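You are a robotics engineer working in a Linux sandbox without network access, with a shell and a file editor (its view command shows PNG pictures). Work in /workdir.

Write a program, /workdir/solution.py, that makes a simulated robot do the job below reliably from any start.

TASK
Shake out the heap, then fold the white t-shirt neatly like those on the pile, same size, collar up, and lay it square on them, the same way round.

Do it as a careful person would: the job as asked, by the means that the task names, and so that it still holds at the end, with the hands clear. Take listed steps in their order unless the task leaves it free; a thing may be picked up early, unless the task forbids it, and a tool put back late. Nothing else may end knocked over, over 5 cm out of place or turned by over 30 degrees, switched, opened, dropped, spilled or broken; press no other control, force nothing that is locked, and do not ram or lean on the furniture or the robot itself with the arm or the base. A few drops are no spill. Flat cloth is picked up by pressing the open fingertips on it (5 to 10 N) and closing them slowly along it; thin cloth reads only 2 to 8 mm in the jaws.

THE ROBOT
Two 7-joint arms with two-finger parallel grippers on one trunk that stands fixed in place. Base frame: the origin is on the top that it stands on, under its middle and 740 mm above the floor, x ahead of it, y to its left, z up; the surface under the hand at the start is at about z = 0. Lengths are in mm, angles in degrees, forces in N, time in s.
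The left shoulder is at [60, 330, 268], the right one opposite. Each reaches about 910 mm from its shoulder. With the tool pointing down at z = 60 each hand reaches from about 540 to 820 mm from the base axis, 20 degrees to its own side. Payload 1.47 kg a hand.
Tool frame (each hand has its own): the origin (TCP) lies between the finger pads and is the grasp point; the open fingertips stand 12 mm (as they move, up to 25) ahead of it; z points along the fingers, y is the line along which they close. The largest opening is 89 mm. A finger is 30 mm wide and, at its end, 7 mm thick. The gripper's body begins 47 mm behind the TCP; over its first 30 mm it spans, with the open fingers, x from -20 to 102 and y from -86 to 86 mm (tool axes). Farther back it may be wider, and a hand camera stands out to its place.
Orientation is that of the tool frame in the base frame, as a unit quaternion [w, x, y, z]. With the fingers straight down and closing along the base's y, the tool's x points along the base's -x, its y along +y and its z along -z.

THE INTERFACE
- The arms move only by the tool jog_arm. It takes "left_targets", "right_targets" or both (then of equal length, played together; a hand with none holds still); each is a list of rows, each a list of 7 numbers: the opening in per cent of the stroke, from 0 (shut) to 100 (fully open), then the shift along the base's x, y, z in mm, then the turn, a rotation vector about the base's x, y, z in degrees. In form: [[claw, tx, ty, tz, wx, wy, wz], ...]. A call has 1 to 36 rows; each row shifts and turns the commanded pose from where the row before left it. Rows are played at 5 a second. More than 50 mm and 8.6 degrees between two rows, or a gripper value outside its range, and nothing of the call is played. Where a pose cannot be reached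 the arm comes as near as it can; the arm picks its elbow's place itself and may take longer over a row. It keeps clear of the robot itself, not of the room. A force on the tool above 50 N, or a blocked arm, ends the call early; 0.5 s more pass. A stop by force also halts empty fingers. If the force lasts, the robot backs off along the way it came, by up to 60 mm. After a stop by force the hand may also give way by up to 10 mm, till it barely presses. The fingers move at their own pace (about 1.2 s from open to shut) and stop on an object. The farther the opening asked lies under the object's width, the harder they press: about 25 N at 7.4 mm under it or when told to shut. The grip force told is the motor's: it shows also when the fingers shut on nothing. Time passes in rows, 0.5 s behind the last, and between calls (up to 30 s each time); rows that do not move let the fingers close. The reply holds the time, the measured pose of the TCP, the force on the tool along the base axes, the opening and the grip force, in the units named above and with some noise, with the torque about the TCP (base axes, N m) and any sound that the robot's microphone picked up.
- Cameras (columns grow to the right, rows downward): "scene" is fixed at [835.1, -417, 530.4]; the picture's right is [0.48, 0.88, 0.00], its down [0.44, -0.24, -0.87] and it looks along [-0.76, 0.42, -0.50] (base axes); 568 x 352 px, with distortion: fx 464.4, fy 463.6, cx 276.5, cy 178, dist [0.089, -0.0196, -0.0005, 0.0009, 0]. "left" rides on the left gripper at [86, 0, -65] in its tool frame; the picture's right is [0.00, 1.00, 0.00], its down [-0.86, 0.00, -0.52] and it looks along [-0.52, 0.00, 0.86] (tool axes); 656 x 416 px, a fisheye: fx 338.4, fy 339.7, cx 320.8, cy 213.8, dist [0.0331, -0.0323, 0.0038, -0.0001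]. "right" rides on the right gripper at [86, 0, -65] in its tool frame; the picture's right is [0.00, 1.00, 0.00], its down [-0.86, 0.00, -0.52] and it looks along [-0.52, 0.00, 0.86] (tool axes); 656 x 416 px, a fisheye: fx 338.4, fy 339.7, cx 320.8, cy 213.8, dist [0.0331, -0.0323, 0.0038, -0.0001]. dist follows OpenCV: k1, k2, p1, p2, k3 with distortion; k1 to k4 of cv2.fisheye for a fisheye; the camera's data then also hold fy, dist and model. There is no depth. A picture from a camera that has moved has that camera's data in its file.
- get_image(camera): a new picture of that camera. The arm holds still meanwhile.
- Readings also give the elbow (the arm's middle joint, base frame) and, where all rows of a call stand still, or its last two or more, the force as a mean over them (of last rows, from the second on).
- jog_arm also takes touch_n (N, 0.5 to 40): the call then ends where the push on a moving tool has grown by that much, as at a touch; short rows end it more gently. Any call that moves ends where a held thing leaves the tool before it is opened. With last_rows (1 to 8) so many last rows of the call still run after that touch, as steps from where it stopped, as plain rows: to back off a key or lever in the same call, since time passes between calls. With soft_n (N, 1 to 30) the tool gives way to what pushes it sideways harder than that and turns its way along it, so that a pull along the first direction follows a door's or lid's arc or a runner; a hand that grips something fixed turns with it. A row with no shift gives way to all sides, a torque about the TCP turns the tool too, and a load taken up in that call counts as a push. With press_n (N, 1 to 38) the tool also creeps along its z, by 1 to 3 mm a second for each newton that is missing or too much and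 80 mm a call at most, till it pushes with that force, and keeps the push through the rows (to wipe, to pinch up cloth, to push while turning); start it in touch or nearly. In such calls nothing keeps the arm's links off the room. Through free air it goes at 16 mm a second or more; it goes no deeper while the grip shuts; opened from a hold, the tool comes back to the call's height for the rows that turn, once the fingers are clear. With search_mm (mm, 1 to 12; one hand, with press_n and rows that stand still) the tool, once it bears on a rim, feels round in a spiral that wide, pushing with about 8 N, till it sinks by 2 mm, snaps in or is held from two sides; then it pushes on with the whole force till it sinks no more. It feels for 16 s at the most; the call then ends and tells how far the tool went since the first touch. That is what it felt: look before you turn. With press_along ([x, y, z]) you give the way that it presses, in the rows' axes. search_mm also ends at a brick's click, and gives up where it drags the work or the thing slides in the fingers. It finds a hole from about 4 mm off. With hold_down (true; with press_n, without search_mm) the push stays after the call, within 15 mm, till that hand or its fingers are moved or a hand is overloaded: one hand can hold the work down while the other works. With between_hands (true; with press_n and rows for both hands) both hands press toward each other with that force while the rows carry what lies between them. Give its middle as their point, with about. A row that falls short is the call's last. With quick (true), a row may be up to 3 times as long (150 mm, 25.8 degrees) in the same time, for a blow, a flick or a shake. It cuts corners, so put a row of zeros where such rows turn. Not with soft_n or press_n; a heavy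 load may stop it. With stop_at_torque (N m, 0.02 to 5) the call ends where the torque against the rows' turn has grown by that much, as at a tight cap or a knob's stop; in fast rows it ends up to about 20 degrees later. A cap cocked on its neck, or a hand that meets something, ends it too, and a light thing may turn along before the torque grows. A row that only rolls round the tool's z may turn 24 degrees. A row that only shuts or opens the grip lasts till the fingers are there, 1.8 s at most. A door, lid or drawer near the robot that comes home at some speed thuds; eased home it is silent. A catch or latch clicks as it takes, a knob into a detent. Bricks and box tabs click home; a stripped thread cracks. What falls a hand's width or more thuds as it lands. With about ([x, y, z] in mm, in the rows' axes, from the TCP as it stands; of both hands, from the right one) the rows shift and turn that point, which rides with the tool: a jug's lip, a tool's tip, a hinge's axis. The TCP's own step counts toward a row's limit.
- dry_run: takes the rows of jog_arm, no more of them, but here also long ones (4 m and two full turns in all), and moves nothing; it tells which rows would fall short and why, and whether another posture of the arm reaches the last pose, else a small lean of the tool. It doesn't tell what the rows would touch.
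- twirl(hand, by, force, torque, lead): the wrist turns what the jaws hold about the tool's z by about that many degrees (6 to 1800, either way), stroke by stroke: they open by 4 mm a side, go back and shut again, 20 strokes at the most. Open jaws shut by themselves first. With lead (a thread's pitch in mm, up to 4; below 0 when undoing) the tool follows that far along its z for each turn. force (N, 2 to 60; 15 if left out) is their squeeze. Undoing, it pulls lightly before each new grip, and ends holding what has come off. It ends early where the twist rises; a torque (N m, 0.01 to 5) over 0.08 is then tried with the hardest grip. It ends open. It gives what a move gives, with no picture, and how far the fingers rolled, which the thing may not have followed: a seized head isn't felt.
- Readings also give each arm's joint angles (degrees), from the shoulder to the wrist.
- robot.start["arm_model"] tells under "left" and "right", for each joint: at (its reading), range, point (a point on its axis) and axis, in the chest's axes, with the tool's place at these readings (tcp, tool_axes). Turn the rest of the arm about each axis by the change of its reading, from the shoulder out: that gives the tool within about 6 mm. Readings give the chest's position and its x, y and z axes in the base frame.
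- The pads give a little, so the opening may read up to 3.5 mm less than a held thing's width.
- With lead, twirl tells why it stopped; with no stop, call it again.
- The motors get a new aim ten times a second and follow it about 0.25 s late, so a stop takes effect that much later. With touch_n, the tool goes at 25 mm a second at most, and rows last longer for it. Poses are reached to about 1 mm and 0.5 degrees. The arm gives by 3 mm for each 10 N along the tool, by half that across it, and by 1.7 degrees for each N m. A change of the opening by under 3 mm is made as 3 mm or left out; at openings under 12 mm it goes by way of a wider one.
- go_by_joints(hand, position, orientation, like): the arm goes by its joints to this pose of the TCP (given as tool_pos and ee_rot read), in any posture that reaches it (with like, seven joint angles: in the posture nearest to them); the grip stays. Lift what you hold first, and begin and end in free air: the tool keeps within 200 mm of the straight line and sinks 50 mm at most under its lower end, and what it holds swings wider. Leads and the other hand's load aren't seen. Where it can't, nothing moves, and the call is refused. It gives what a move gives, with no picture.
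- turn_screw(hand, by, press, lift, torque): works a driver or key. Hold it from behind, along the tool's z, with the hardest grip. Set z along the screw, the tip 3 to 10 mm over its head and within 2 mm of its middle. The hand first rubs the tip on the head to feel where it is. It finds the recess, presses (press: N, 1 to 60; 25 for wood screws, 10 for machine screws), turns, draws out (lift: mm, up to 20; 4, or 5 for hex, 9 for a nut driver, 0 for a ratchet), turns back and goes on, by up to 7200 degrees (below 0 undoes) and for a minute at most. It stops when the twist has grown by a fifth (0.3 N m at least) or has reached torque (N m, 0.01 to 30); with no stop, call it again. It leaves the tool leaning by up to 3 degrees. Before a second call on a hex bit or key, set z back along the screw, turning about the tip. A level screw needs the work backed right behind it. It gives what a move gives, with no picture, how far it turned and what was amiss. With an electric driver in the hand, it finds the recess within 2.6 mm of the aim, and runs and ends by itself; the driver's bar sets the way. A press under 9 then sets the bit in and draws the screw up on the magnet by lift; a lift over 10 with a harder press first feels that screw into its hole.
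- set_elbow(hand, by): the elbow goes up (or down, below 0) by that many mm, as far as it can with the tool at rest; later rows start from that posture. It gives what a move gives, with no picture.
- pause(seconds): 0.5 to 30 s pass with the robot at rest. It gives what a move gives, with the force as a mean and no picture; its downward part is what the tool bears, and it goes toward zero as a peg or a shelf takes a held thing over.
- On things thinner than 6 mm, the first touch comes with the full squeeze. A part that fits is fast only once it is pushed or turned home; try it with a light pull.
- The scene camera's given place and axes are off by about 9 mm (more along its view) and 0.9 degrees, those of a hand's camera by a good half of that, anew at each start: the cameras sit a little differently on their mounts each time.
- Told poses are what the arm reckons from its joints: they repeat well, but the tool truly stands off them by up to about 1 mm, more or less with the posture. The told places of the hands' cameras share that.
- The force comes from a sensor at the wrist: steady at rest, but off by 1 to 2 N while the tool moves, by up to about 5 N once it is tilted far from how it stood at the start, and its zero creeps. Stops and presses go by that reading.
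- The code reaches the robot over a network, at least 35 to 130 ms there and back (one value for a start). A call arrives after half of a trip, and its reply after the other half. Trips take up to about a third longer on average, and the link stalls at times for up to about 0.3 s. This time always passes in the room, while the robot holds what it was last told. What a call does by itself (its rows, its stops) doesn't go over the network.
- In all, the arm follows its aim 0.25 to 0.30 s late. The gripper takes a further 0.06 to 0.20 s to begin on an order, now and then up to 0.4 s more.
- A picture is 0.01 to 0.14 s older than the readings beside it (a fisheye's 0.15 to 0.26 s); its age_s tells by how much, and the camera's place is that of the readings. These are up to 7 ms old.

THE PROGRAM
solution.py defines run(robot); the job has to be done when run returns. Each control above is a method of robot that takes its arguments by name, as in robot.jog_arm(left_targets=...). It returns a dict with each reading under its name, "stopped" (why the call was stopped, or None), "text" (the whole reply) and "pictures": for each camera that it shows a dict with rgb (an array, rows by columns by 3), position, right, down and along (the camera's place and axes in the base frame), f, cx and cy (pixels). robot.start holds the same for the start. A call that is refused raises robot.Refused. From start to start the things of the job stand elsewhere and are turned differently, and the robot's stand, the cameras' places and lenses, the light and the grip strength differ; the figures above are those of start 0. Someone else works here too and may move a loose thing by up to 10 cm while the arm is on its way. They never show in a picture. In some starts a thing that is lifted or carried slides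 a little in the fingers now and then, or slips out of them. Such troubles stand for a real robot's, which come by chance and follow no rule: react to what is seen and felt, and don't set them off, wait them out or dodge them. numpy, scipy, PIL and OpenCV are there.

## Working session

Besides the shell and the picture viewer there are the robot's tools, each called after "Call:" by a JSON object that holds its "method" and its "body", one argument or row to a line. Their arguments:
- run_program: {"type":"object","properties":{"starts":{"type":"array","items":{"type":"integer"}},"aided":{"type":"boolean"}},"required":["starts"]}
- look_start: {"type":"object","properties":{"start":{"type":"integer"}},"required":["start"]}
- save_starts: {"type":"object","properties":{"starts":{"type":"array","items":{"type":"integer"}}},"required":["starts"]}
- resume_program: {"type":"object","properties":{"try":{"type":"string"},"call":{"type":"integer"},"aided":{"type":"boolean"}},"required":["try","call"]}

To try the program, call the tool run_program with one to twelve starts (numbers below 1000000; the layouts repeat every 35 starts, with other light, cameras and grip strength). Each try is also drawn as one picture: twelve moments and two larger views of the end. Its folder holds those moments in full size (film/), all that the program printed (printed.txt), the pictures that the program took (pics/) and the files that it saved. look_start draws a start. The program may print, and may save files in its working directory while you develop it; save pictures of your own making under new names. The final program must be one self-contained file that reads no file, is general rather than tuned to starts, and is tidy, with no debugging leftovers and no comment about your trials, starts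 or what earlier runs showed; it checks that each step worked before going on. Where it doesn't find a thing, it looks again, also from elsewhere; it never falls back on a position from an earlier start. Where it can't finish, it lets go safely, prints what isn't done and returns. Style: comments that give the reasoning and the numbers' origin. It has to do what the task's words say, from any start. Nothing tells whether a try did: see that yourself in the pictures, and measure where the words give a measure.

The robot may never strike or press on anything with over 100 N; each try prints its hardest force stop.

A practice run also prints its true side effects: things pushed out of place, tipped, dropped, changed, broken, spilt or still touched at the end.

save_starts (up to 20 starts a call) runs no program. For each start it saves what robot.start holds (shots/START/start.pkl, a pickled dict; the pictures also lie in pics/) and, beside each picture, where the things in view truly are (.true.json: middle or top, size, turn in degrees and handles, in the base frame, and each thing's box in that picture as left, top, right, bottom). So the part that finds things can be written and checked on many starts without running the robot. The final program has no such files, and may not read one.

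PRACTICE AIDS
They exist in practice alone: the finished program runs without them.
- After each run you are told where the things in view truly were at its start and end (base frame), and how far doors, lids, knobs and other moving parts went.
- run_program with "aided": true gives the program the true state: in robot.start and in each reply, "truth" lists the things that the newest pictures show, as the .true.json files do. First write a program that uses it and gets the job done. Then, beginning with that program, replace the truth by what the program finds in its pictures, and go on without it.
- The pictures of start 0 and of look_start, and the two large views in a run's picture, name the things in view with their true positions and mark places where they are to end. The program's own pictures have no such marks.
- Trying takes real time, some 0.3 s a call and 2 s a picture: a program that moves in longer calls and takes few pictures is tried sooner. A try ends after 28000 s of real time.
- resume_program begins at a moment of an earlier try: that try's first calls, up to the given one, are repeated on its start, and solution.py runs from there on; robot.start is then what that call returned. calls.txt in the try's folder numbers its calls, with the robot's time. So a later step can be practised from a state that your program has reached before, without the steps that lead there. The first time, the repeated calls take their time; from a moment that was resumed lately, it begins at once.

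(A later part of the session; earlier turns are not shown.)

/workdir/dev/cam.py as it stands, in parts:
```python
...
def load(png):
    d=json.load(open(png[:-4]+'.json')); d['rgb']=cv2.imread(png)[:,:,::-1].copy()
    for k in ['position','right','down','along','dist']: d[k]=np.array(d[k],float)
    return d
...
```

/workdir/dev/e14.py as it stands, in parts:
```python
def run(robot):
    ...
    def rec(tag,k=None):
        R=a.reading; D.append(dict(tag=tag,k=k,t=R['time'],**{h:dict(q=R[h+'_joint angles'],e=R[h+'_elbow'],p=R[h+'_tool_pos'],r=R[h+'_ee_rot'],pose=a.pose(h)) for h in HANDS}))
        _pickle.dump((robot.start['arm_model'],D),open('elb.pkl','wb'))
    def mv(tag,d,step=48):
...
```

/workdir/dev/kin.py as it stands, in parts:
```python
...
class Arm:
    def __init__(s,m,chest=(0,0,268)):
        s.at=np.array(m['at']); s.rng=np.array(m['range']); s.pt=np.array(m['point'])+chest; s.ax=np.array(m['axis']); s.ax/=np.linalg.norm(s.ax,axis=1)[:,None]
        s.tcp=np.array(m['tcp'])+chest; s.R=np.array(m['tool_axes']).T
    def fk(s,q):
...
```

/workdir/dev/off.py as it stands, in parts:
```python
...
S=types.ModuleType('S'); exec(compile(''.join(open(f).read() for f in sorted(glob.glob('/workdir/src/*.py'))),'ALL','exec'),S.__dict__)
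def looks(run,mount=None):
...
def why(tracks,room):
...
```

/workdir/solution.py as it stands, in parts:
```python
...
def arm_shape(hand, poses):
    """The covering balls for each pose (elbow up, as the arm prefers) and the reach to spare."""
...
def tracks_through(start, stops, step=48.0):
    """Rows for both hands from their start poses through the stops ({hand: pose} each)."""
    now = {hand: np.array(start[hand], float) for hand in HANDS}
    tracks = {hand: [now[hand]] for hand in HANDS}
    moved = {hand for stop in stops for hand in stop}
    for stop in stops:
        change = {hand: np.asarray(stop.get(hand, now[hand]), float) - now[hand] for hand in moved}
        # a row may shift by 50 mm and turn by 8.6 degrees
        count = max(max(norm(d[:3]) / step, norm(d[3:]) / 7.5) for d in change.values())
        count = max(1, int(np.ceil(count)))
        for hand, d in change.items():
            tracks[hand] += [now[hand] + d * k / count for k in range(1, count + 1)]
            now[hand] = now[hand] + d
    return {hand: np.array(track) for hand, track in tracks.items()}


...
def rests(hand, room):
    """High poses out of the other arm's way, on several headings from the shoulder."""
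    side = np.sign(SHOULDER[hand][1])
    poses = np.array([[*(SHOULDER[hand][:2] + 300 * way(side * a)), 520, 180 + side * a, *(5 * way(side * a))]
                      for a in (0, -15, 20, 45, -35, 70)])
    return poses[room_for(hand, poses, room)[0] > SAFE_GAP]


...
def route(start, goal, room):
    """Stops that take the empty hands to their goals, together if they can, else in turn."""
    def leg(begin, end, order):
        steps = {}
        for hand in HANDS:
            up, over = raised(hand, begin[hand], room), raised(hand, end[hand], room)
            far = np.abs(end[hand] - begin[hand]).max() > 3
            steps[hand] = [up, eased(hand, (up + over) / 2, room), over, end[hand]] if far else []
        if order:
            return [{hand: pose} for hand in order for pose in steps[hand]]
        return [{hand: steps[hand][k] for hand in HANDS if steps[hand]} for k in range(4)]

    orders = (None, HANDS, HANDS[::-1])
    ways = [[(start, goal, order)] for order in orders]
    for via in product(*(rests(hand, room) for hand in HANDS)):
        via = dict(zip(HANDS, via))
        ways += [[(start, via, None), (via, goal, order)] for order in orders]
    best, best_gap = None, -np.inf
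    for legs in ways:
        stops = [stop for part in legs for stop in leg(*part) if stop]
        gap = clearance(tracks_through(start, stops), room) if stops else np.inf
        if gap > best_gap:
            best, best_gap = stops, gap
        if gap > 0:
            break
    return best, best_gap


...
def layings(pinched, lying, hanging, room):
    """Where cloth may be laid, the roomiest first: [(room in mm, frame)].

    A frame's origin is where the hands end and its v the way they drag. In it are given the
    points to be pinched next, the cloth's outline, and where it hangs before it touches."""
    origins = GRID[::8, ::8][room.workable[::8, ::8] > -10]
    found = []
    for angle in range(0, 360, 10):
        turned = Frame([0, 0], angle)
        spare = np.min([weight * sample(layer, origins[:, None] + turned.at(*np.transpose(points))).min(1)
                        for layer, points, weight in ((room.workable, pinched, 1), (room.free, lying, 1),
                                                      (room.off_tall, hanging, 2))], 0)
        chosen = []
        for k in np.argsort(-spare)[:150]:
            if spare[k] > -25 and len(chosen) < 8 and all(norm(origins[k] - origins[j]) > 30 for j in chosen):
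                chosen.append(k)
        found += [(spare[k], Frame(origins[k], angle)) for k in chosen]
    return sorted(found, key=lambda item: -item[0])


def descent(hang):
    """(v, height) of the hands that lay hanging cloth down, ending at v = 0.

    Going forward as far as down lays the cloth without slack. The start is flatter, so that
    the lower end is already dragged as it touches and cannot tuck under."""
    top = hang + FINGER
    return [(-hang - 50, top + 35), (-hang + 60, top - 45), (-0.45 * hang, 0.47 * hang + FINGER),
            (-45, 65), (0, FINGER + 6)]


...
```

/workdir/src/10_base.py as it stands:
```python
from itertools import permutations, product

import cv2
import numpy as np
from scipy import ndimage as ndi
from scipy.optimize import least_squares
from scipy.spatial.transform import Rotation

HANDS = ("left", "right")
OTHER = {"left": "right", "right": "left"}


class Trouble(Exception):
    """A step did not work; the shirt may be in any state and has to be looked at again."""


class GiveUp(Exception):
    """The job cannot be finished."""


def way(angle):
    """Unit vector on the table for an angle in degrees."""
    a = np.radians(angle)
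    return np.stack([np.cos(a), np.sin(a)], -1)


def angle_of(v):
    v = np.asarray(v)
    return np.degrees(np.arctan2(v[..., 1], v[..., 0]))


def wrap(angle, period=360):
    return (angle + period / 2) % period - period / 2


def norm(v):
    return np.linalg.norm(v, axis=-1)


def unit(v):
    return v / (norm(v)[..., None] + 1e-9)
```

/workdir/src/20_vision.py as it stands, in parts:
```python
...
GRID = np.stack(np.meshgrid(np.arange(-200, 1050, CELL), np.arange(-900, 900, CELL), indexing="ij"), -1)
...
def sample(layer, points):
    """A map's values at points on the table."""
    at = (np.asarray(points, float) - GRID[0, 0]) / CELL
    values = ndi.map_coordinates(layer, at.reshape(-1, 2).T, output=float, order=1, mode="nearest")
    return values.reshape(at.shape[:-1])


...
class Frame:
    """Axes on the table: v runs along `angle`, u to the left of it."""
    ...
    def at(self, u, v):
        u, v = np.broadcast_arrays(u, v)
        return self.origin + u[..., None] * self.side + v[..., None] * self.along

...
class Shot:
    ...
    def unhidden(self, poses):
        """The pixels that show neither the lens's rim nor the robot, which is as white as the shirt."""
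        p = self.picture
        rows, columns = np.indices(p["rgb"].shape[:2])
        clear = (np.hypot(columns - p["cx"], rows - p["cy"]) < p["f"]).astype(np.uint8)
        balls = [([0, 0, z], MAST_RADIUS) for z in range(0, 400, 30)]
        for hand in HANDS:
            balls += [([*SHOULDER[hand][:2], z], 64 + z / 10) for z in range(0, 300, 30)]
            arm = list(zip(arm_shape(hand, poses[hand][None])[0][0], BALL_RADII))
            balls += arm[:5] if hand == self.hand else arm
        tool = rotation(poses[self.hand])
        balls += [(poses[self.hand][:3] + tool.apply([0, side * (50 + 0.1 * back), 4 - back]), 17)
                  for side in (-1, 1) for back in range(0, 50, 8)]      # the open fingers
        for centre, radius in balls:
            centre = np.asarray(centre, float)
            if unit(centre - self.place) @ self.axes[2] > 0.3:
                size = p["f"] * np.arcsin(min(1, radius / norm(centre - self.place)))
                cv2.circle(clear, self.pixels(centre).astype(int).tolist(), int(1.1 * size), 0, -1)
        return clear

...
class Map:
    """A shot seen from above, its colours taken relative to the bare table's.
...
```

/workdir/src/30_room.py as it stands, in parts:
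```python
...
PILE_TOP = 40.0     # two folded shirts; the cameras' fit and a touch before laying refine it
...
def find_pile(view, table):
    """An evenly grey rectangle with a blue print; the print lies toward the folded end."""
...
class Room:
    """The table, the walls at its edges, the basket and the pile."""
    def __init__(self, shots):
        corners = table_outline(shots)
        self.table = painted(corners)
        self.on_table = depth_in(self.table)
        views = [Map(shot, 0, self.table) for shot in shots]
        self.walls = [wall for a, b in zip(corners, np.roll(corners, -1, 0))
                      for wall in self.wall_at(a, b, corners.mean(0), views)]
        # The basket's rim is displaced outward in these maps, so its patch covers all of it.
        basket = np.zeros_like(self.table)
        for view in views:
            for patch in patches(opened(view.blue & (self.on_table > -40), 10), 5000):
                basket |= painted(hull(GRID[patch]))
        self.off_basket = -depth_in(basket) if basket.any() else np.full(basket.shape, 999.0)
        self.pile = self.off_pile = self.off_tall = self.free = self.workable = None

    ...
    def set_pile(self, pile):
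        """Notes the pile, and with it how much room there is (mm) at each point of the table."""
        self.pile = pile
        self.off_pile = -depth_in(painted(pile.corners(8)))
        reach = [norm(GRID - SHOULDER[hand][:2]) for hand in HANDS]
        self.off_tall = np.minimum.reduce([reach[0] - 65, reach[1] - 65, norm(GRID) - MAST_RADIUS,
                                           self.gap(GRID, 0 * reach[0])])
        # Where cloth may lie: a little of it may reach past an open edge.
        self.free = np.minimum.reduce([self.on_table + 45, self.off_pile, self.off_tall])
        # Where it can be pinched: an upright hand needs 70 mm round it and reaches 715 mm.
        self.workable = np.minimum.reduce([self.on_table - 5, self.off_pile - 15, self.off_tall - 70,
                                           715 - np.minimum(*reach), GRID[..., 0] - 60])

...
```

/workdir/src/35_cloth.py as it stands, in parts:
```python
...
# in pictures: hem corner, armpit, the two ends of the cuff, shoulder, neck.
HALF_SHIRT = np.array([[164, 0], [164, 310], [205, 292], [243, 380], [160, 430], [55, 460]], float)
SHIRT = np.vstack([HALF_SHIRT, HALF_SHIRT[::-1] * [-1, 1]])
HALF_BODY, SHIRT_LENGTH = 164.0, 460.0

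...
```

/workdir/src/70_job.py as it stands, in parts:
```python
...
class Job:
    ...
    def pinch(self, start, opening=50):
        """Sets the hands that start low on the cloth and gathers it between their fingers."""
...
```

View /workdir/out/a.png

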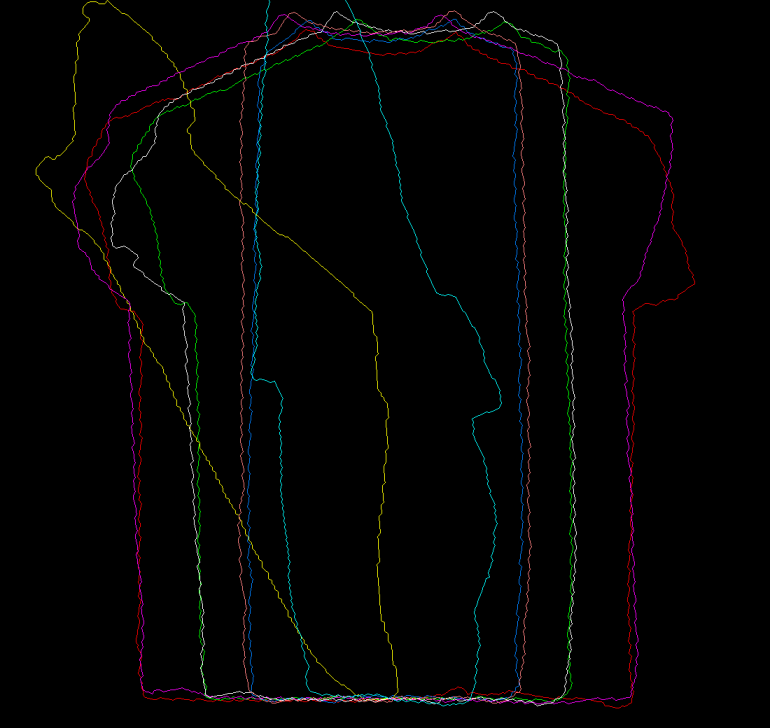

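```bash
cd /workdir && mkdir -p old && cp -r src old/src_011 && cat > src/40_model.py <<'E'


# ---------------------------------------------------------------- the arms, as a model
# A pose is [x, y, z, yaw, lean_x, lean_y]. At yaw 0 the jaws close along y and the camera
# sits on the -x side; the lean tips the fingers toward +x and +y by so many degrees.

SHOULDER = {"left": np.array([60.0, 330.0, 268.0]), "right": np.array([60.0, -330.0, 268.0])}
# Link lengths from robot.start["arm_model"]: shoulder to elbow, elbow to wrist, and from
# the wrist along and across the tool to the TCP. The wrist's roll axis stands 12.7 degrees
# off the line from the elbow.
UPPER_ARM, FOREARM, TOOL_ALONG, TOOL_ACROSS, FOREARM_KINK = 297.7, 351.2, 247.0, 76.0, 12.7
WRIST_RANGE = (150.0, 635.0)    # from the shoulder; the joints end at about 130 and 649
ROLL_RANGE = 160.0              # the last joint ends at 175
MAST_RADIUS = 40.0              # the post between the arms
BEHIND = -115.0                 # nothing is known of the room behind the robot's own feet
# Balls that cover an arm. Those of the two long links are given along the link and toward
# the outside of the elbow's bend, those of the hand in the tool's axes; the last is the radius.
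UPPER_BALLS = np.array([[100, 18, 62], [205, 37, 52], [UPPER_ARM, 0, 62]])
FOREARM_BALLS = np.array([[70, 55, 50], [165, 42, 48], [260, 20, 48], [FOREARM, 0, 54]])
HAND_BALLS = np.array([[0, 0, -247, 50], [0, 0, -190, 46], [0, 0, -140, 46],    # flange, force sensor
                       [0, 36, -85, 42], [0, -36, -85, 42], [90, 0, -78, 36],   # body, camera
                       [0, 18, -5, 24], [0, -18, -5, 24]], float)               # half-open fingers
BALL_RADII = np.concatenate([balls[:, -1] for balls in (UPPER_BALLS, FOREARM_BALLS, HAND_BALLS)])
ARM_BALLS = len(UPPER_BALLS) + len(FOREARM_BALLS)


def rotation(pose):
    pose = np.asarray(pose, float)
    zero = np.zeros_like(pose[..., 0])
    lean = Rotation.from_rotvec(np.stack([pose[..., 5], -pose[..., 4], zero], -1), degrees=True)
    yaw = Rotation.from_rotvec(np.stack([zero, zero, pose[..., 3]], -1), degrees=True)
    return lean * yaw * Rotation.from_quat([0, 1, 0, 0])


def heading(hand, point):
    return angle_of(np.asarray(point)[..., :2] - SHOULDER[hand][:2])


def elbow_up(hand, poses):
    """Elbow and wrist for each pose when the elbow is at its highest, and the reach to spare."""
    tool = rotation(poses).apply([0, 0, 1])
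    flange = poses[:, :3] - TOOL_ALONG * tool - SHOULDER[hand]
    out = unit(flange * [1, 1, 0])
    side = np.cross(out, [0, 0, 1])
    across = unit(np.cross(side, tool))
    for _ in range(2):          # the wrist's offset turns with the forearm, so go round twice
        wrist = flange - TOOL_ACROSS * across
        span, along = norm(wrist), unit(wrist)
        foot = np.clip((span ** 2 + UPPER_ARM ** 2 - FOREARM ** 2) / (2 * span), -UPPER_ARM, UPPER_ARM)
        rise = np.sqrt(UPPER_ARM ** 2 - foot ** 2)
        elbow = foot[:, None] * along + rise[:, None] * unit(np.cross(side, along))
        forearm = unit(wrist - elbow)
        roll_axis = forearm - np.tan(np.radians(FOREARM_KINK)) * np.cross(side, forearm)
        across = unit(unit(roll_axis - np.sum(roll_axis * tool, 1)[:, None] * tool) + 0.5 * across)
    roll = np.abs(poses[:, 3] - 180 - angle_of(out))
    spare = np.minimum.reduce([span - WRIST_RANGE[0], WRIST_RANGE[1] - span,
                               np.sum(wrist * out, 1) - 60, 3 * (ROLL_RANGE - roll)])
    return elbow + SHOULDER[hand], wrist + SHOULDER[hand], spare


def arm_balls(hand, poses, elbow, wrist):
    upper, fore = unit(elbow - SHOULDER[hand]), unit(wrist - elbow)
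    hinge = unit(np.cross(upper, fore))
    return np.concatenate([
        SHOULDER[hand] + UPPER_BALLS[:, :2] @ np.stack([upper, np.cross(upper, hinge)], 1),
        elbow[:, None] + FOREARM_BALLS[:, :2] @ np.stack([fore, np.cross(fore, hinge)], 1),
        poses[:, None, :3] + HAND_BALLS[:, :3] @ rotation(poses).inv().as_matrix()], 1)


def room_for(hand, poses, room, posture=None):
    """For each pose, the least gap (mm) of one arm to its own limits, the robot's fixed parts
    and the room; and its balls. The posture is (elbows, wrists, reach to spare)."""
    shape, poses = poses.shape[:-1], poses.reshape(-1, 6)
    elbow, wrist, spare = posture or elbow_up(hand, poses)
    balls = arm_balls(hand, poses, elbow, wrist)
    flat, height = balls[..., :2], balls[..., 2]
    gaps = [norm(flat) - MAST_RADIUS, balls[..., 0] - BEHIND, room.gap(flat, height), room.over_pile(flat, height)]
    for side in HANDS:
        over = np.maximum(height - SHOULDER[side][2], 0)
        column = np.hypot(norm(flat - SHOULDER[side][:2]), over) - 60
        if side == hand:
            column[:, :ARM_BALLS] = np.inf          # the arm itself grows out of this one
        gaps.append(column)
    gap = (np.minimum.reduce(gaps) - BALL_RADII).min(1)
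    over_table = (height - BALL_RADII)[:, :-2].min(1)
    gap = np.minimum.reduce([gap, spare + 10, over_table])
    return gap.reshape(shape), balls.reshape(*shape, len(BALL_RADII), 3)


def between(left, right):
    """The gap between two arms, given as their balls."""
    squares = ((left ** 2).sum(-1)[..., None] + (right ** 2).sum(-1)[..., None, :]
               - 2 * left @ np.swapaxes(right, -1, -2))
    return (np.sqrt(np.maximum(squares, 0)) - BALL_RADII[:, None] - BALL_RADII).min((-2, -1))


def clearance(tracks, room, postures=None):
    """The least gap at each row of the hands' tracks; a track of one pose is a hand at rest."""
    gaps, balls = zip(*(room_for(hand, tracks[hand], room, postures and postures[hand]) for hand in HANDS))
    return np.minimum.reduce([between(*balls)] + [gap for gap in gaps if len(gap) > 1])


def eased(hand, poses, room, along=None):
    """The poses, leaning as little as gives the arm room: toward or away from the shoulder,
    unless another direction is given."""
    eased_poses = np.array(poses, float)
    poses = eased_poses.reshape(-1, 6)
    tight = room_for(hand, poses, room)[0] < 20
    if tight.any():
        extra = np.arange(-48, 67, 6.0)
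        tried = np.repeat(poses[tight, None], len(extra), 1)
        tried[..., 4:] += extra[:, None] * way(heading(hand, tried) if along is None else along)
        worth = np.minimum(room_for(hand, tried, room)[0], 20) - 0.3 * np.abs(extra)
        poses[tight] = tried[np.arange(len(tried)), worth.argmax(1)]
    return eased_poses


def yaws_for(hand, point, closing):
    """The hand's yaws that close the jaws along this direction."""
    middle = heading(hand, point) + 180
    off = wrap(closing - 90 - middle, 180)
    return [middle + k for k in (off, off - np.copysign(180, off)) if abs(k) < ROLL_RANGE]


def tracks_through(start, stops, step=48.0):
    """Rows for both hands from their start poses through the stops ({hand: pose} each)."""
    now = {hand: np.array(start[hand], float) for hand in HANDS}
    tracks = {hand: [now[hand]] for hand in HANDS}
    moved = {hand for stop in stops for hand in stop}
    for stop in stops:
        change = {hand: np.asarray(stop.get(hand, now[hand]), float) - now[hand] for hand in moved}
        # a row may shift by 50 mm and turn by 8.6 degrees
        count = max(max(norm(d[:3]) / step, norm(d[3:]) / 7.5) for d in change.values())
        count = max(1, int(np.ceil(count)))
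        for hand, d in change.items():
            tracks[hand] += [now[hand] + d * k / count for k in range(1, count + 1)]
            now[hand] = now[hand] + d
    return {hand: np.array(track) for hand, track in tracks.items()}


class Chain:
    """An arm's seven joints. It follows rows with the least motion of the joints, whereby its
    elbow strays from the highest place, which the plans assume."""

    def __init__(self, model, chest):
        self.at, self.limits = np.array(model["at"], float), np.array(model["range"], float)
        self.points, self.axes = np.add(model["point"], chest), unit(np.array(model["axis"], float))
        self.tcp, self.tool = np.add(model["tcp"], chest), np.transpose(model["tool_axes"])

    def placed(self, angles):
        """The joints' points and axes, the TCP and the tool's axes at these joint angles."""
        turn, shift, points, axes = np.eye(3), np.zeros(3), [], []
        for point, axis, angle in zip(self.points, self.axes, np.radians(angles - self.at)):
            points.append(turn @ point + shift)
            axes.append(turn @ axis)
            turn = turn @ cv2.Rodrigues(axis * angle)[0]
            shift = points[-1] - turn @ point
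        return np.array(points), np.array(axes), turn @ self.tcp + shift, turn @ self.tool

    def follow(self, angles, track):
        """The posture (elbows, wrists, room to the joints' ends) at each pose of a track."""
        rows = []
        for pose, goal in zip(track, rotation(track).as_matrix()):
            for _ in range(3):      # Gauss-Newton; 200 mm count as much as a radian
                points, axes, tcp, tool = self.placed(angles)
                error = np.append(pose[:3] - tcp, 200 * cv2.Rodrigues(goal @ tool.T)[0])
                effect = np.hstack([np.cross(axes, tcp - points), 200 * axes])
                angles = angles + np.degrees(effect @ np.linalg.solve(effect.T @ effect + 100 * np.eye(6), error))
            to_end = np.minimum(angles - self.limits[:, 0], self.limits[:, 1] - angles).min()
            rows.append((points[3], points[5], 3 * (to_end - 4)))
        return tuple(np.array(part) for part in zip(*rows))
E
cat > src/45_plans.py <<'E'


# ---------------------------------------------------------------- planning
FINGER = 25.0           # the shut fingertips stand this far under the TCP
PINCH_HEIGHT = 42.0     # of the TCP over flat cloth, before it feels down to it
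HOVER = 130.0           # of the TCP while an empty hand passes over cloth
SAFE_GAP = 5.0          # the balls are fuller than the links, so a small gap between them will do
AMPLE_GAP = 25.0        # more room than this is not sought

# A place to pinch: the direction along which the jaws close, the height of what the cloth
# lies on, and by how many degrees the closing direction may be off.
Spot = namedtuple("Spot", "point closing ground skews", defaults=(0.0, (0, -25, 25)))
# `over` and `start` hold a pose for each hand: before it goes down to the cloth, and after.
Plan = namedtuple("Plan", "worth over start stops")


def rests(hand, room):
    """High poses out of the other arm's way, on several headings from the shoulder."""
    side = np.sign(SHOULDER[hand][1])
    poses = np.array([[*(SHOULDER[hand][:2] + 320 * way(side * a)), 520, 180 + side * a, *(5 * way(side * a))]
                      for a in (0, -15, 20, 45, -35, 70)])
    return poses[room_for(hand, poses, room)[0] > SAFE_GAP]


def raised(hand, pose, room):
    return eased(hand, [*pose[:2], HOVER, *pose[3:]], room) if pose[2] < HOVER - 5 else pose


def route(start, goal, room):
    """Stops that take the empty hands to their goals, together if they can, else in turn."""
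    def leg(begin, end, order):
        steps = {}
        for hand in HANDS:
            up, over = raised(hand, begin[hand], room), raised(hand, end[hand], room)
            far = np.abs(end[hand] - begin[hand]).max() > 3
            steps[hand] = [up, *eased(hand, np.linspace(up, over, 4)[1:3], room), over, end[hand]] if far else []
        if order:
            return [{hand: pose} for hand in order for pose in steps[hand]]
        return [{hand: steps[hand][k] for hand in HANDS if steps[hand]} for k in range(5)]

    orders = (None, HANDS, HANDS[::-1])
    ways = [[(start, goal, order)] for order in orders]
    for via in product(*(rests(hand, room) for hand in HANDS)):
        via = dict(zip(HANDS, via))
        ways += [[(start, via, None), (via, goal, order)] for order in orders]
    best, best_gap = None, -np.inf
    for legs in ways:
        stops = [stop for part in legs for stop in leg(*part) if stop]
        if not stops:
            return [], np.inf
        gaps = clearance(tracks_through(start, stops), room)
        gap = gaps.min() - min(0, gaps[0])          # a tight start is not the route's fault
        if gap > best_gap:
            best, best_gap = stops, gap
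        if gap >= 0:
            break
    return best, best_gap


def ways_for(hand, spot, path, room, tilts, skews, lean_along):
    """The ways in which a hand can pinch a spot and follow a path: costs and stops for each.

    A path's rows are poses, but with yaws and leans added to those of the pinch; a seventh
    number tells how much of the pinch's own lean is left. A hand may tilt about its line of
    closing, since both fingertips then still touch."""
    grips = np.reshape([[*spot.point, spot.ground + PINCH_HEIGHT, yaw, *(tilt * way(spot.closing + skew + 90)),
                         0.4 * abs(tilt) + 0.3 * abs(skew) + 0.02 * abs(yaw - 180 - heading(hand, spot.point))]
                        for skew in skews for tilt in tilts
                        for yaw in yaws_for(hand, spot.point, spot.closing + skew)], (-1, 7))
    grips = grips[room_for(hand, grips[:, :6], room)[0] > SAFE_GAP]
    path = np.array([[*spot.point, spot.ground + HOVER, 0, 0, 0, 1], *path], float)
    stops = np.repeat(path[None, :, :6], len(grips), 0)
    stops[..., 3] += grips[:, None, 3]
    stops[..., 4:] += grips[:, None, 4:6] * path[:, 6:]
    stops = eased(hand, stops, room, lean_along)
    return grips[:, 6], np.concatenate([stops[:, :1], grips[:, None, :6], stops[:, 1:]], 1)


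def plan_for(tasks, room, tilts=(0, -14, 14, -28, 28), lean_along=None):
    """The best plan for {hand: (spot, path)}, or None. A hand without a task gets out of the way."""
    count = 2 + len(next(iter(tasks.values()))[1])
    rows = np.linspace(0, count - 1, 4 * count - 3)
    blend = np.maximum(0, 1 - np.abs(rows[:, None] - np.arange(count)))     # from stops to rows
    best = None
    for plain in (True, False):         # upright hands first; most often they will do
        ways = []
        for hand in HANDS:
            if hand in tasks:
                spot, path = tasks[hand]
                costs, stops = ways_for(hand, spot, path, room, *(((0,), (0,)) if plain else (tilts, spot.skews)),
                                        lean_along)
            else:
                stops = np.repeat(rests(hand, room)[:, None], count, 1)
                costs = 0.1 * np.arange(len(stops))
            gaps, balls = room_for(hand, blend @ stops, room)
            gaps = gaps.min(1) if hand in tasks else np.full(len(stops), AMPLE_GAP)
            clear = gaps > SAFE_GAP
            ways.append((costs[clear], stops[clear], gaps[clear], balls[clear].astype(np.float32)))
            if not clear.any():
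                break
        else:
            costs, stops, gaps, balls = zip(*ways)
            gap = np.minimum(between(balls[0][:, None], balls[1][None]).min(-1), np.minimum.outer(*gaps))
            worth = np.where(gap > SAFE_GAP, np.minimum(gap, AMPLE_GAP) - np.add.outer(*costs), -np.inf)
            chosen = np.unravel_index(worth.argmax(), worth.shape)
            if worth[chosen] > (best.worth if best else -np.inf):
                poses = {hand: options[k] for hand, options, k in zip(HANDS, stops, chosen)}
                best = Plan(worth[chosen], {hand: poses[hand][0] for hand in HANDS},
                            {hand: poses[hand][1] for hand in tasks},
                            [{hand: poses[hand][k] for hand in tasks} for k in range(2, count)])
        if best and best.worth > 10:
            break
    return best


def best_of(plans):
    return max((plan for plan in plans if plan), key=lambda plan: plan.worth, default=None)


def layings(pinched, lying, hanging, room):
    """Where cloth may be laid, the roomiest first: [(room in mm, frame)].

    A frame's origin is where the hands end and its v the way they drag. In it are given the
    points to be pinched next, the cloth's outline, and where it hangs before it touches."""
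    origins = GRID[::8, ::8][room.workable[::8, ::8] > -10]
    found = []
    for angle in range(0, 360, 10):
        turned = Frame([0, 0], angle)
        spare = np.min([weight * sample(layer, origins[:, None] + turned.at(*np.transpose(points))).min(1)
                        for layer, points, weight in ((room.workable, pinched, 1), (room.free, lying, 1),
                                                      (room.airy, hanging, 2))], 0)
        chosen = []
        for k in np.argsort(-spare)[:150]:
            if spare[k] > -25 and len(chosen) < 6 and all(norm(origins[k] - origins[j]) > 30 for j in chosen):
                chosen.append(k)
        found += [(spare[k], Frame(origins[k], angle)) for k in chosen]
    return sorted(found, key=lambda item: -item[0])


def descent(hang, run_up=50.0):
    """(v, height) of the hands that lay hanging cloth down, ending at v = 0.

    Going forward as far as down lays the cloth without slack. The start is flatter, so that
    the lower end is already dragged as it touches and cannot tuck under."""
    top = hang + FINGER
    return [(-hang - run_up, top + 35), (-hang + 60, top - 45), (-0.45 * hang, 0.47 * hang + FINGER),
            (-45, 65), (0, FINGER + 6)]


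LIFTED = 3      # so many stops of a laying bring the cloth to where it hangs ready


def lifting(begin, frame, hang, ground=0.0):
    """(point, share of the turn, height) of the stops that lift cloth and lay it along a frame."""
    (run_up, top), *down = descent(hang)
    ready = frame.at(0, run_up)
    return [(begin, 0, ground + 150), ((begin + ready) / 2, 0.5, 0.8 * top), (ready, 1, top),
            *((frame.at(0, v), 1, height) for v, height in down)]


def laying_plan(spots, span, hang, frame, room, sides=(1, -1)):
    """Lifts the cloth by two spots, the left hand's first, and lays it with that hand on one
    of these sides of the frame. The hands turn with the line between them, so nothing twists."""
    left, right = (spot.point for spot in spots)
    stages = lifting((left + right) / 2, frame, hang)
    apart = [min(norm(left - right), span)] * LIFTED + [span] * (len(stages) - LIFTED)
    plans = []
    for side in sides:
        # The arms cannot cross, so the line from the right hand to the left one stays within
        # 125 degrees of +y.
        before, after = (wrap(angle - 90) for angle in (angle_of(left - right), frame.angle + 90 * side))
        if max(abs(before), abs(after)) < 125:
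            turn = after - before
            plans.append(plan_for({
                hand: (spot, [[*(middle + half * width * way(90 + before + share * turn)), height,
                               share * turn, 0, 0, 1 - share]
                              for (middle, share, height), width in zip(stages, apart)])
                for hand, spot, half in zip(HANDS, spots, (0.5, -0.5))}, room))
    return best_of(plans)


def dragging_plan(hand, spot, hang, frame, room):
    """Lifts the cloth by one spot and draws it out along the frame, the pinched tip ahead."""
    stages = lifting(spot.point, frame, hang, spot.ground)
    turn = wrap(frame.angle - spot.closing, 180)
    return plan_for({hand: (spot, [[*point, height, share * turn, 0, 0, 1 - share]
                                   for point, share, height in stages])}, room)


def turning_plan(spots, landings, room, lean=20):
    """Two hands turn an edge over, in an arc about the line midway to where it lands."""
    paths = []
    for spot, landing in zip(spots, landings):
        move = landing - spot.point
        paths.append([[*(spot.point + share * move), FINGER + 8 + rise * norm(move) / 2, 0,
                       *(-tilt * lean * unit(move)), 1]
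                      for share, rise, tilt in ((0.03, 0.2, 0), (0.2, 0.6, 0), (0.5, 0.8, 0.3),
                                                (0.8, 0.5, 0.7), (1, 0.06, 1))])
    return best_of(plan_for(dict(zip(hands, zip(spots, paths))), room) for hands in (HANDS, HANDS[::-1]))


def flap_plan(shirt, side, places, folds, room):
    """Folds one side in. `places` are the (|u|, v) to pinch, `folds` the |u| of the fold there."""
    return turning_plan([Spot(shirt.at(side * u, v), shirt.angle + 90) for u, v in places],
                        [shirt.at(side * (2 * fold - u), v) for (u, v), fold in zip(places, folds)], room)


def halving_plan(shirt, places, reach, room):
    """Brings the hem up to `reach`. `places` are the (u, v) to pinch."""
    return turning_plan([Spot(shirt.at(u, v), shirt.angle) for u, v in places],
                        [shirt.at(u, reach - v) for u, v in places], room)


def ease_of_folding(shirt, room):
    """The worth of the hardest of the three folds, for a shirt that lies in this frame."""
    worth = np.inf
    for side in (0, 1, -1):
        plan = (flap_plan(shirt, side, [(200, 360), (HALF_BODY - 8, 20)], (110, 104), room) if side
                else halving_plan(shirt, [(-80, 8), (80, 8)], SHIRT_LENGTH - 15, room))
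        if not plan:
            return -np.inf
        worth = min(worth, plan.worth)
    return worth
E
python3 - <<'E'
import re
p='/workdir/src/10_base.py'; s=open(p).read()
s=s.replace("from itertools import permutations, product","from collections import namedtuple\nfrom itertools import product"); open(p,'w').write(s)
p='/workdir/src/30_room.py'; s=open(p).read()
s=s.replace("self.pile = self.off_pile = self.off_tall = self.free = self.workable = None","self.pile = self.off_pile = self.off_tall = self.free = self.airy = self.workable = None")
s=s.replace("""        # Where it can be pinched""","""        # Where it may hang: over the table, in case it slips out.
        self.airy = np.minimum(self.on_table + 30, self.off_tall)
        # Where it can be pinched""")
s+='''
    def over_pile(self, flat, height):
        return np.hypot(np.maximum(sample(self.off_pile, flat), 0), np.maximum(height - PILE_TOP, 0))
'''
open(p,'w').write(s)
p='/workdir/src/35_cloth.py'; s=open(p).read()
s=s.replace("[[164, 0], [164, 310], [205, 292], [243, 380], [160, 430], [55, 460]]","[[176, 0], [176, 280], [215, 295], [215, 385], [150, 437], [55, 478]]").replace("164.0, 460.0","176.0, 478.0")
open(p,'w').write(s)
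p='/workdir/src/20_vision.py'; s=open(p).read()
s=s.replace("""            arm = list(zip(arm_shape(hand, poses[hand][None])[0][0], BALL_RADII))
""","""            pose = poses[hand][None]
            arm = list(zip(arm_balls(hand, pose, *elbow_up(hand, pose)[:2])[0], BALL_RADII + 6))
""")
open(p,'w').write(s)
E
cat > dev/rooms.py <<'E'
from off import *
def room_of(s):
    L=looks(f'/workdir/runs/010_start{s}'); shots=[[l for l in L if l['cam']==h][0]['shot'] for h in S.HANDS]
    room=S.Room(shots); piles=[S.find_pile(S.Map(sh,40,room.table),room.table) for sh in shots]; room.set_pile([p for p in piles if p][0]); return room
E
cat > dev/feas.py <<'E'
import sys,time; sys.path.insert(0,'dev')
from rooms import *
for s in map(int,sys.argv[1:]):
    R=room_of(s)
    pin=np.array([[168,20],[-168,20],[200,360],[-200,360]])*[1,-1]; ru=np.array([[u,-520.] for u in (-170,-85,0,85,170)])
    t=time.time(); C=S.layings(pin,np.vstack([S.SHIRT,[[0,470]]])*[1,-1],ru,R); best={}; why={}
    spots=[S.Spot(np.array([330.,150]),0),S.Spot(np.array([330.,-150]),0)]
    for sc,F in C:
        a=int(F.angle); sides=[k for k in (1,-1) if S.laying_plan(spots,320,470,F,R,(k,))]
        w=S.ease_of_folding(S.Frame(F.origin,F.angle+180),R) if sides else None
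        if w is None: why[a]=why.get(a,'')+'L'
        elif w<-99: why[a]=why.get(a,'')+'F'
        elif a not in best or w>best[a][0]: best[a]=(round(w),round(sc),''.join('+' if o>0 else '-' for o in sides))
    print(s,len(C),round(time.time()-t,1),str(dict(sorted(best.items()))).replace(' ','').replace("'",''),'|',str({a:w for a,w in sorted(why.items()) if a not in best}).replace(' ','').replace("'",''),flush=True)
E
export OMP_NUM_THREADS=1 OPENBLAS_NUM_THREADS=1; (python3 dev/feas.py 22 10 5 1 > out/f1.txt 2>&1 &  python3 dev/feas.py 6 30 27 33 > out/f2.txt 2>&1; wait); cat out/f1.txt out/f2.txt
```

```text
22 133 10.1 {70:(-1,-8,-),80:(-6,20,-)} | {0:LLLLLL,10:LLLLLL,20:LLLLLL,30:LLLLLL,40:LLLLLL,50:LLLLLL,60:LLLLLF,90:LLLLLL,100:LLFLLL,110:LLLLLL,120:LLLL,240:LL,250:LLLLLL,260:LLLLLL,270:LLLLLF,280:LLLLLL,290:LLLLLL,300:LLL,310:LL,320:LLLLL,330:LLL,340:LLLLLL,350:LLLLLL}
10 197 22.3 {0:(-8,26,+),10:(-2,15,+),80:(5,42,-),90:(-1,36,-),100:(9,18,-),110:(12,17,-),170:(-6,-1,-),180:(4,35,-),190:(8,-5,-),200:(-7,-12,-),210:(-11,-21,-),250:(7,32,-),270:(7,34,-),280:(9,38,-),290:(11,33,-),300:(12,1,-)} | {20:LLLLLL,30:LLLLLL,40:LLLLLL,50:LLLLLL,60:LLLLLL,70:LLLLLL,120:LLLLLL,130:LLLL,140:L,150:LL,160:LLLF,220:LLLLLL,230:LLLLLL,240:LLLLLL,260:LLLLLL,310:LLLLLL,320:LLLLLL,330:LLLLLL,340:LLLLLL,350:LLLLLL}
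5 152 20.3 {60:(-1,-11,-),70:(8,13,-),80:(5,10,-),90:(2,7,-),100:(5,11,-),180:(-18,-18,-),260:(3,12,-),270:(4,12,-),280:(6,28,-),290:(1,11,-),300:(1,-17,-)} | {0:LLLLLL,10:LLLLLL,20:LLLLLL,30:LLLLLL,40:LLLLLL,50:LLLLLL,110:LLLLLL,120:LLLLLL,240:LLLLLL,250:LLLLLL,310:LLLLLL,320:LLLLLL,330:LLLLLL,340:LLLLLL,350:LLLLLL}
1 193 19.9 {10:(-20,0,+),80:(5,39,-),90:(7,32,-),100:(11,7,-),110:(11,5,-),170:(-14,3,-),180:(4,34,-),190:(7,-5,-),200:(-1,-12,-),210:(-11,-17,-),260:(4,34,-),270:(2,52,-),280:(9,38,-),290:(1,11,-),300:(12,1,-),350:(1,19,+)} | {0:LLLLLL,20:LLLLLL,30:LLLLLL,40:LLLLLL,50:LLLLLL,60:LLLLLL,70:LLLLLL,120:LLLLLL,130:LLLLLL,140:L,160:LL,220:LLLLL,230:LLLLLL,240:LLLLLL,250:LLLLLL,310:LLLLLL,320:LLLLLL,330:LLLLLL,340:LLLLLL}
6 185 16.1 {40:(-24,2,+),80:(-8,8,-),190:(-4,8,-),200:(-9,-6,-),240:(-5,-9,-),270:(-15,-17,-)} | {0:LLLLLL,10:LLLLLL,20:LLLLLL,30:LLLLLL,50:LLLL,60:LLFL,70:LLFLL,90:LLLLLL,100:LLLLLL,110:LLLLLL,130:L,140:LL,150:LLL,160:LLLLL,170:LLFLLL,180:LLLLLF,210:FFLFLL,220:FFLLLL,230:LLLLLF,250:LLLLLL,260:LLLFLL,280:FFLLL,290:FFLLL,300:LLL,310:LLLLLL,320:LLLLLL,330:LLLLLL,340:LLLLLL,350:LLLLLL}
30 207 19.8 {80:(-7,12,-),190:(1,0,-),200:(4,0,-)} | {0:LLLLLL,10:LLLLLL,20:LLLLLL,30:LLLLLL,40:LLLLFL,50:LLLLLF,60:LLLLFL,70:LFFLLL,90:LLLLLL,100:LLLLLL,110:LLLLLL,120:LLLL,130:LLLLL,140:LLL,150:LLL,160:LLLLLL,170:LFLLLL,180:LLLLLL,210:FLFLLL,220:FLLLLF,230:LLLLLL,240:LLLLLL,250:FLLLLL,260:LLLLLL,270:LLLLLL,280:FLFFFL,290:FLLFLF,300:LLFFFF,310:LLFLLL,320:LLLLLL,330:LLLLLL,340:LLLLLL,350:LLLLLL}
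27 210 22.6 {0:(-27,-8,+),40:(-14,16,+),70:(-9,-7,-),80:(-5,12,-),190:(5,23,-),200:(4,14,-),210:(-3,0,-),220:(-11,-2,-),230:(-9,9,-),260:(-15,-3,-),270:(-13,-16,-)} | {10:LLLLLL,20:LLLLLL,30:LLLLLL,50:LLFLLL,60:LLLLLL,90:LLLLLL,100:LLLLLL,110:LLLLLL,120:LLLLL,130:LLLLLL,140:LLLL,150:LLL,160:LLLLLL,170:LLLFLL,180:LLLLLL,240:LLLLLL,250:LLLFLL,280:FFLFLL,290:FFLFLL,300:FLLFLF,310:LLFLFL,320:LLLLLL,330:LLLLLL,340:LLLLLL,350:LLLLLL}
33 216 33.3 {0:(4,46,+),10:(3,49,+),60:(12,21,+),70:(12,55,+-),80:(12,62,-),90:(11,50,+-),100:(10,39,-),110:(8,53,-),120:(12,53,-),150:(1,11,-),160:(8,24,-),170:(11,45,-),180:(10,40,-),190:(12,28,-),200:(10,24,-),210:(-11,-7,-),240:(12,53,-),250:(9,48,-),260:(9,57,-),270:(9,54,-),280:(11,72,-),290:(12,51,-),350:(6,53,+)} | {20:LLLLLL,30:LLLLLL,40:LLLLLL,50:LLLLLL,130:LLLLLL,140:LLLLLL,220:LLLLLL,230:LLLLLL,300:LLLLLL,310:LLLLLL,320:LLLLLL,330:LLLLLL,340:LLLLLL}
```

```bash
cd /workdir && python3 - <<'E'
import pickle,glob,numpy as np
for f in sorted(glob.glob('runs/01[01]_*/looks.pkl')):
    L=pickle.load(open(f,'rb')); o=[]
    for name in ('grey','white'):
        P=[(l['n'],np.array(l['truth'][name]['centre'][:2])) for l in L if name in l['truth'] and (name=='grey' or l['n']<=15)]
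        o+=[(name,b[0],(b[1]-a[1]).round().tolist()) for a,b in zip(P,P[1:]) if np.linalg.norm(a[1]-b[1])>3]
    if o: print(f,o)
E
grep -h "^pile" runs/011_*/log.txt | cut -c1-70; sed -n 15,24p runs/011_start19/log.txt | cut -c1-200; grep -h "slip\|left the\|slid" runs/011_*/log.txt | head
```

```text
runs/011_start6/looks.pkl [('grey', 36, [-14.0, -1.0])]
pile [-2,1] -1.01 201.0 223.0 ink [6,-33] walls [(-180, 134), (-140, 3
pile [-2,-1] -0.34 201.0 223.0 ink [4,-34] walls [(-180, 181), (-139, 
pile [-5,-1] -0.66 199.0 223.0 ink [1,-33] walls [(126, 384), (180, 18
pile [-5,-1] -0.18 200.0 223.0 ink [2,-34] walls [(-180, 184), (-142, 
pile [-1,0] -0.64 201.0 225.0 ink [7,-34] walls [(180, 133)]
pile [-3,-5] -1.08 200.0 223.0 ink [5,-38] walls [(-180, 180)]
pile [-4,2] 0.14 201.0 221.0 ink [3,-33] walls [(-180, 200)]
pile [-5,-1] -1.24 201.0 222.0 ink [4,-35] walls [(179, 129)]
pile [-4,1] -1.03 201.0 222.0 ink [5,-34] walls [(180, 128), (-138, 37
pile [1,-1] -0.8 202.0 224.0 ink [9,-35] walls [(-180, 200), (-142, 34
pile [-3,5] 0.52 201.0 223.0 ink [5,-32] walls [(178, 191), (-45, 533)
pile [-8,2] -1.04 199.0 221.0 ink [0,-32] walls [(90, 528), (179, 175)
13 [35] t=30 travel<survey L[360,330,519,180,5,0] w88.8 F[0,0,0] e22 R[300,0,630,180,28,4] w88.8 F[0,0,0] e2 
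14 t=30 pic right own [401,19,2] [431,-26,2] [416,-158,1] [337,-23,11] neck [407,-89,40] top 113.0
pile [-1,0] -0.64 201.0 225.0 ink [7,-34] walls [(180, 133)]
15 t=30 pic right own [401,19,2] [431,-26,2] [416,-158,1] [337,-23,11] neck [407,-89,40] top 113.0
draw [400,50] to [472,-212] 280.0
16 [50] t=36 travel<pinch L[272,542,521,225,3,3] w88.8 F[0,0,0] e80 R[405,37,44,198,0,0] w44.4 F[-1,0,5] e11 
17 [68] t=38 pinch<draw_out L[272,542,521,225,3,3] w88.8 F[0,0,0] e80 R[405,38,42,198,1,0] w44.4 F[-1,-1,7] e11 
18 [94] t=41 pinch<draw_out L[272,542,521,225,3,3] w88.8 F[0,0,0] e80 R[405,37,29,198,0,0] w0.0 F[-1,-2,7] e10 
STOP Trouble('a hand holds nothing')
```

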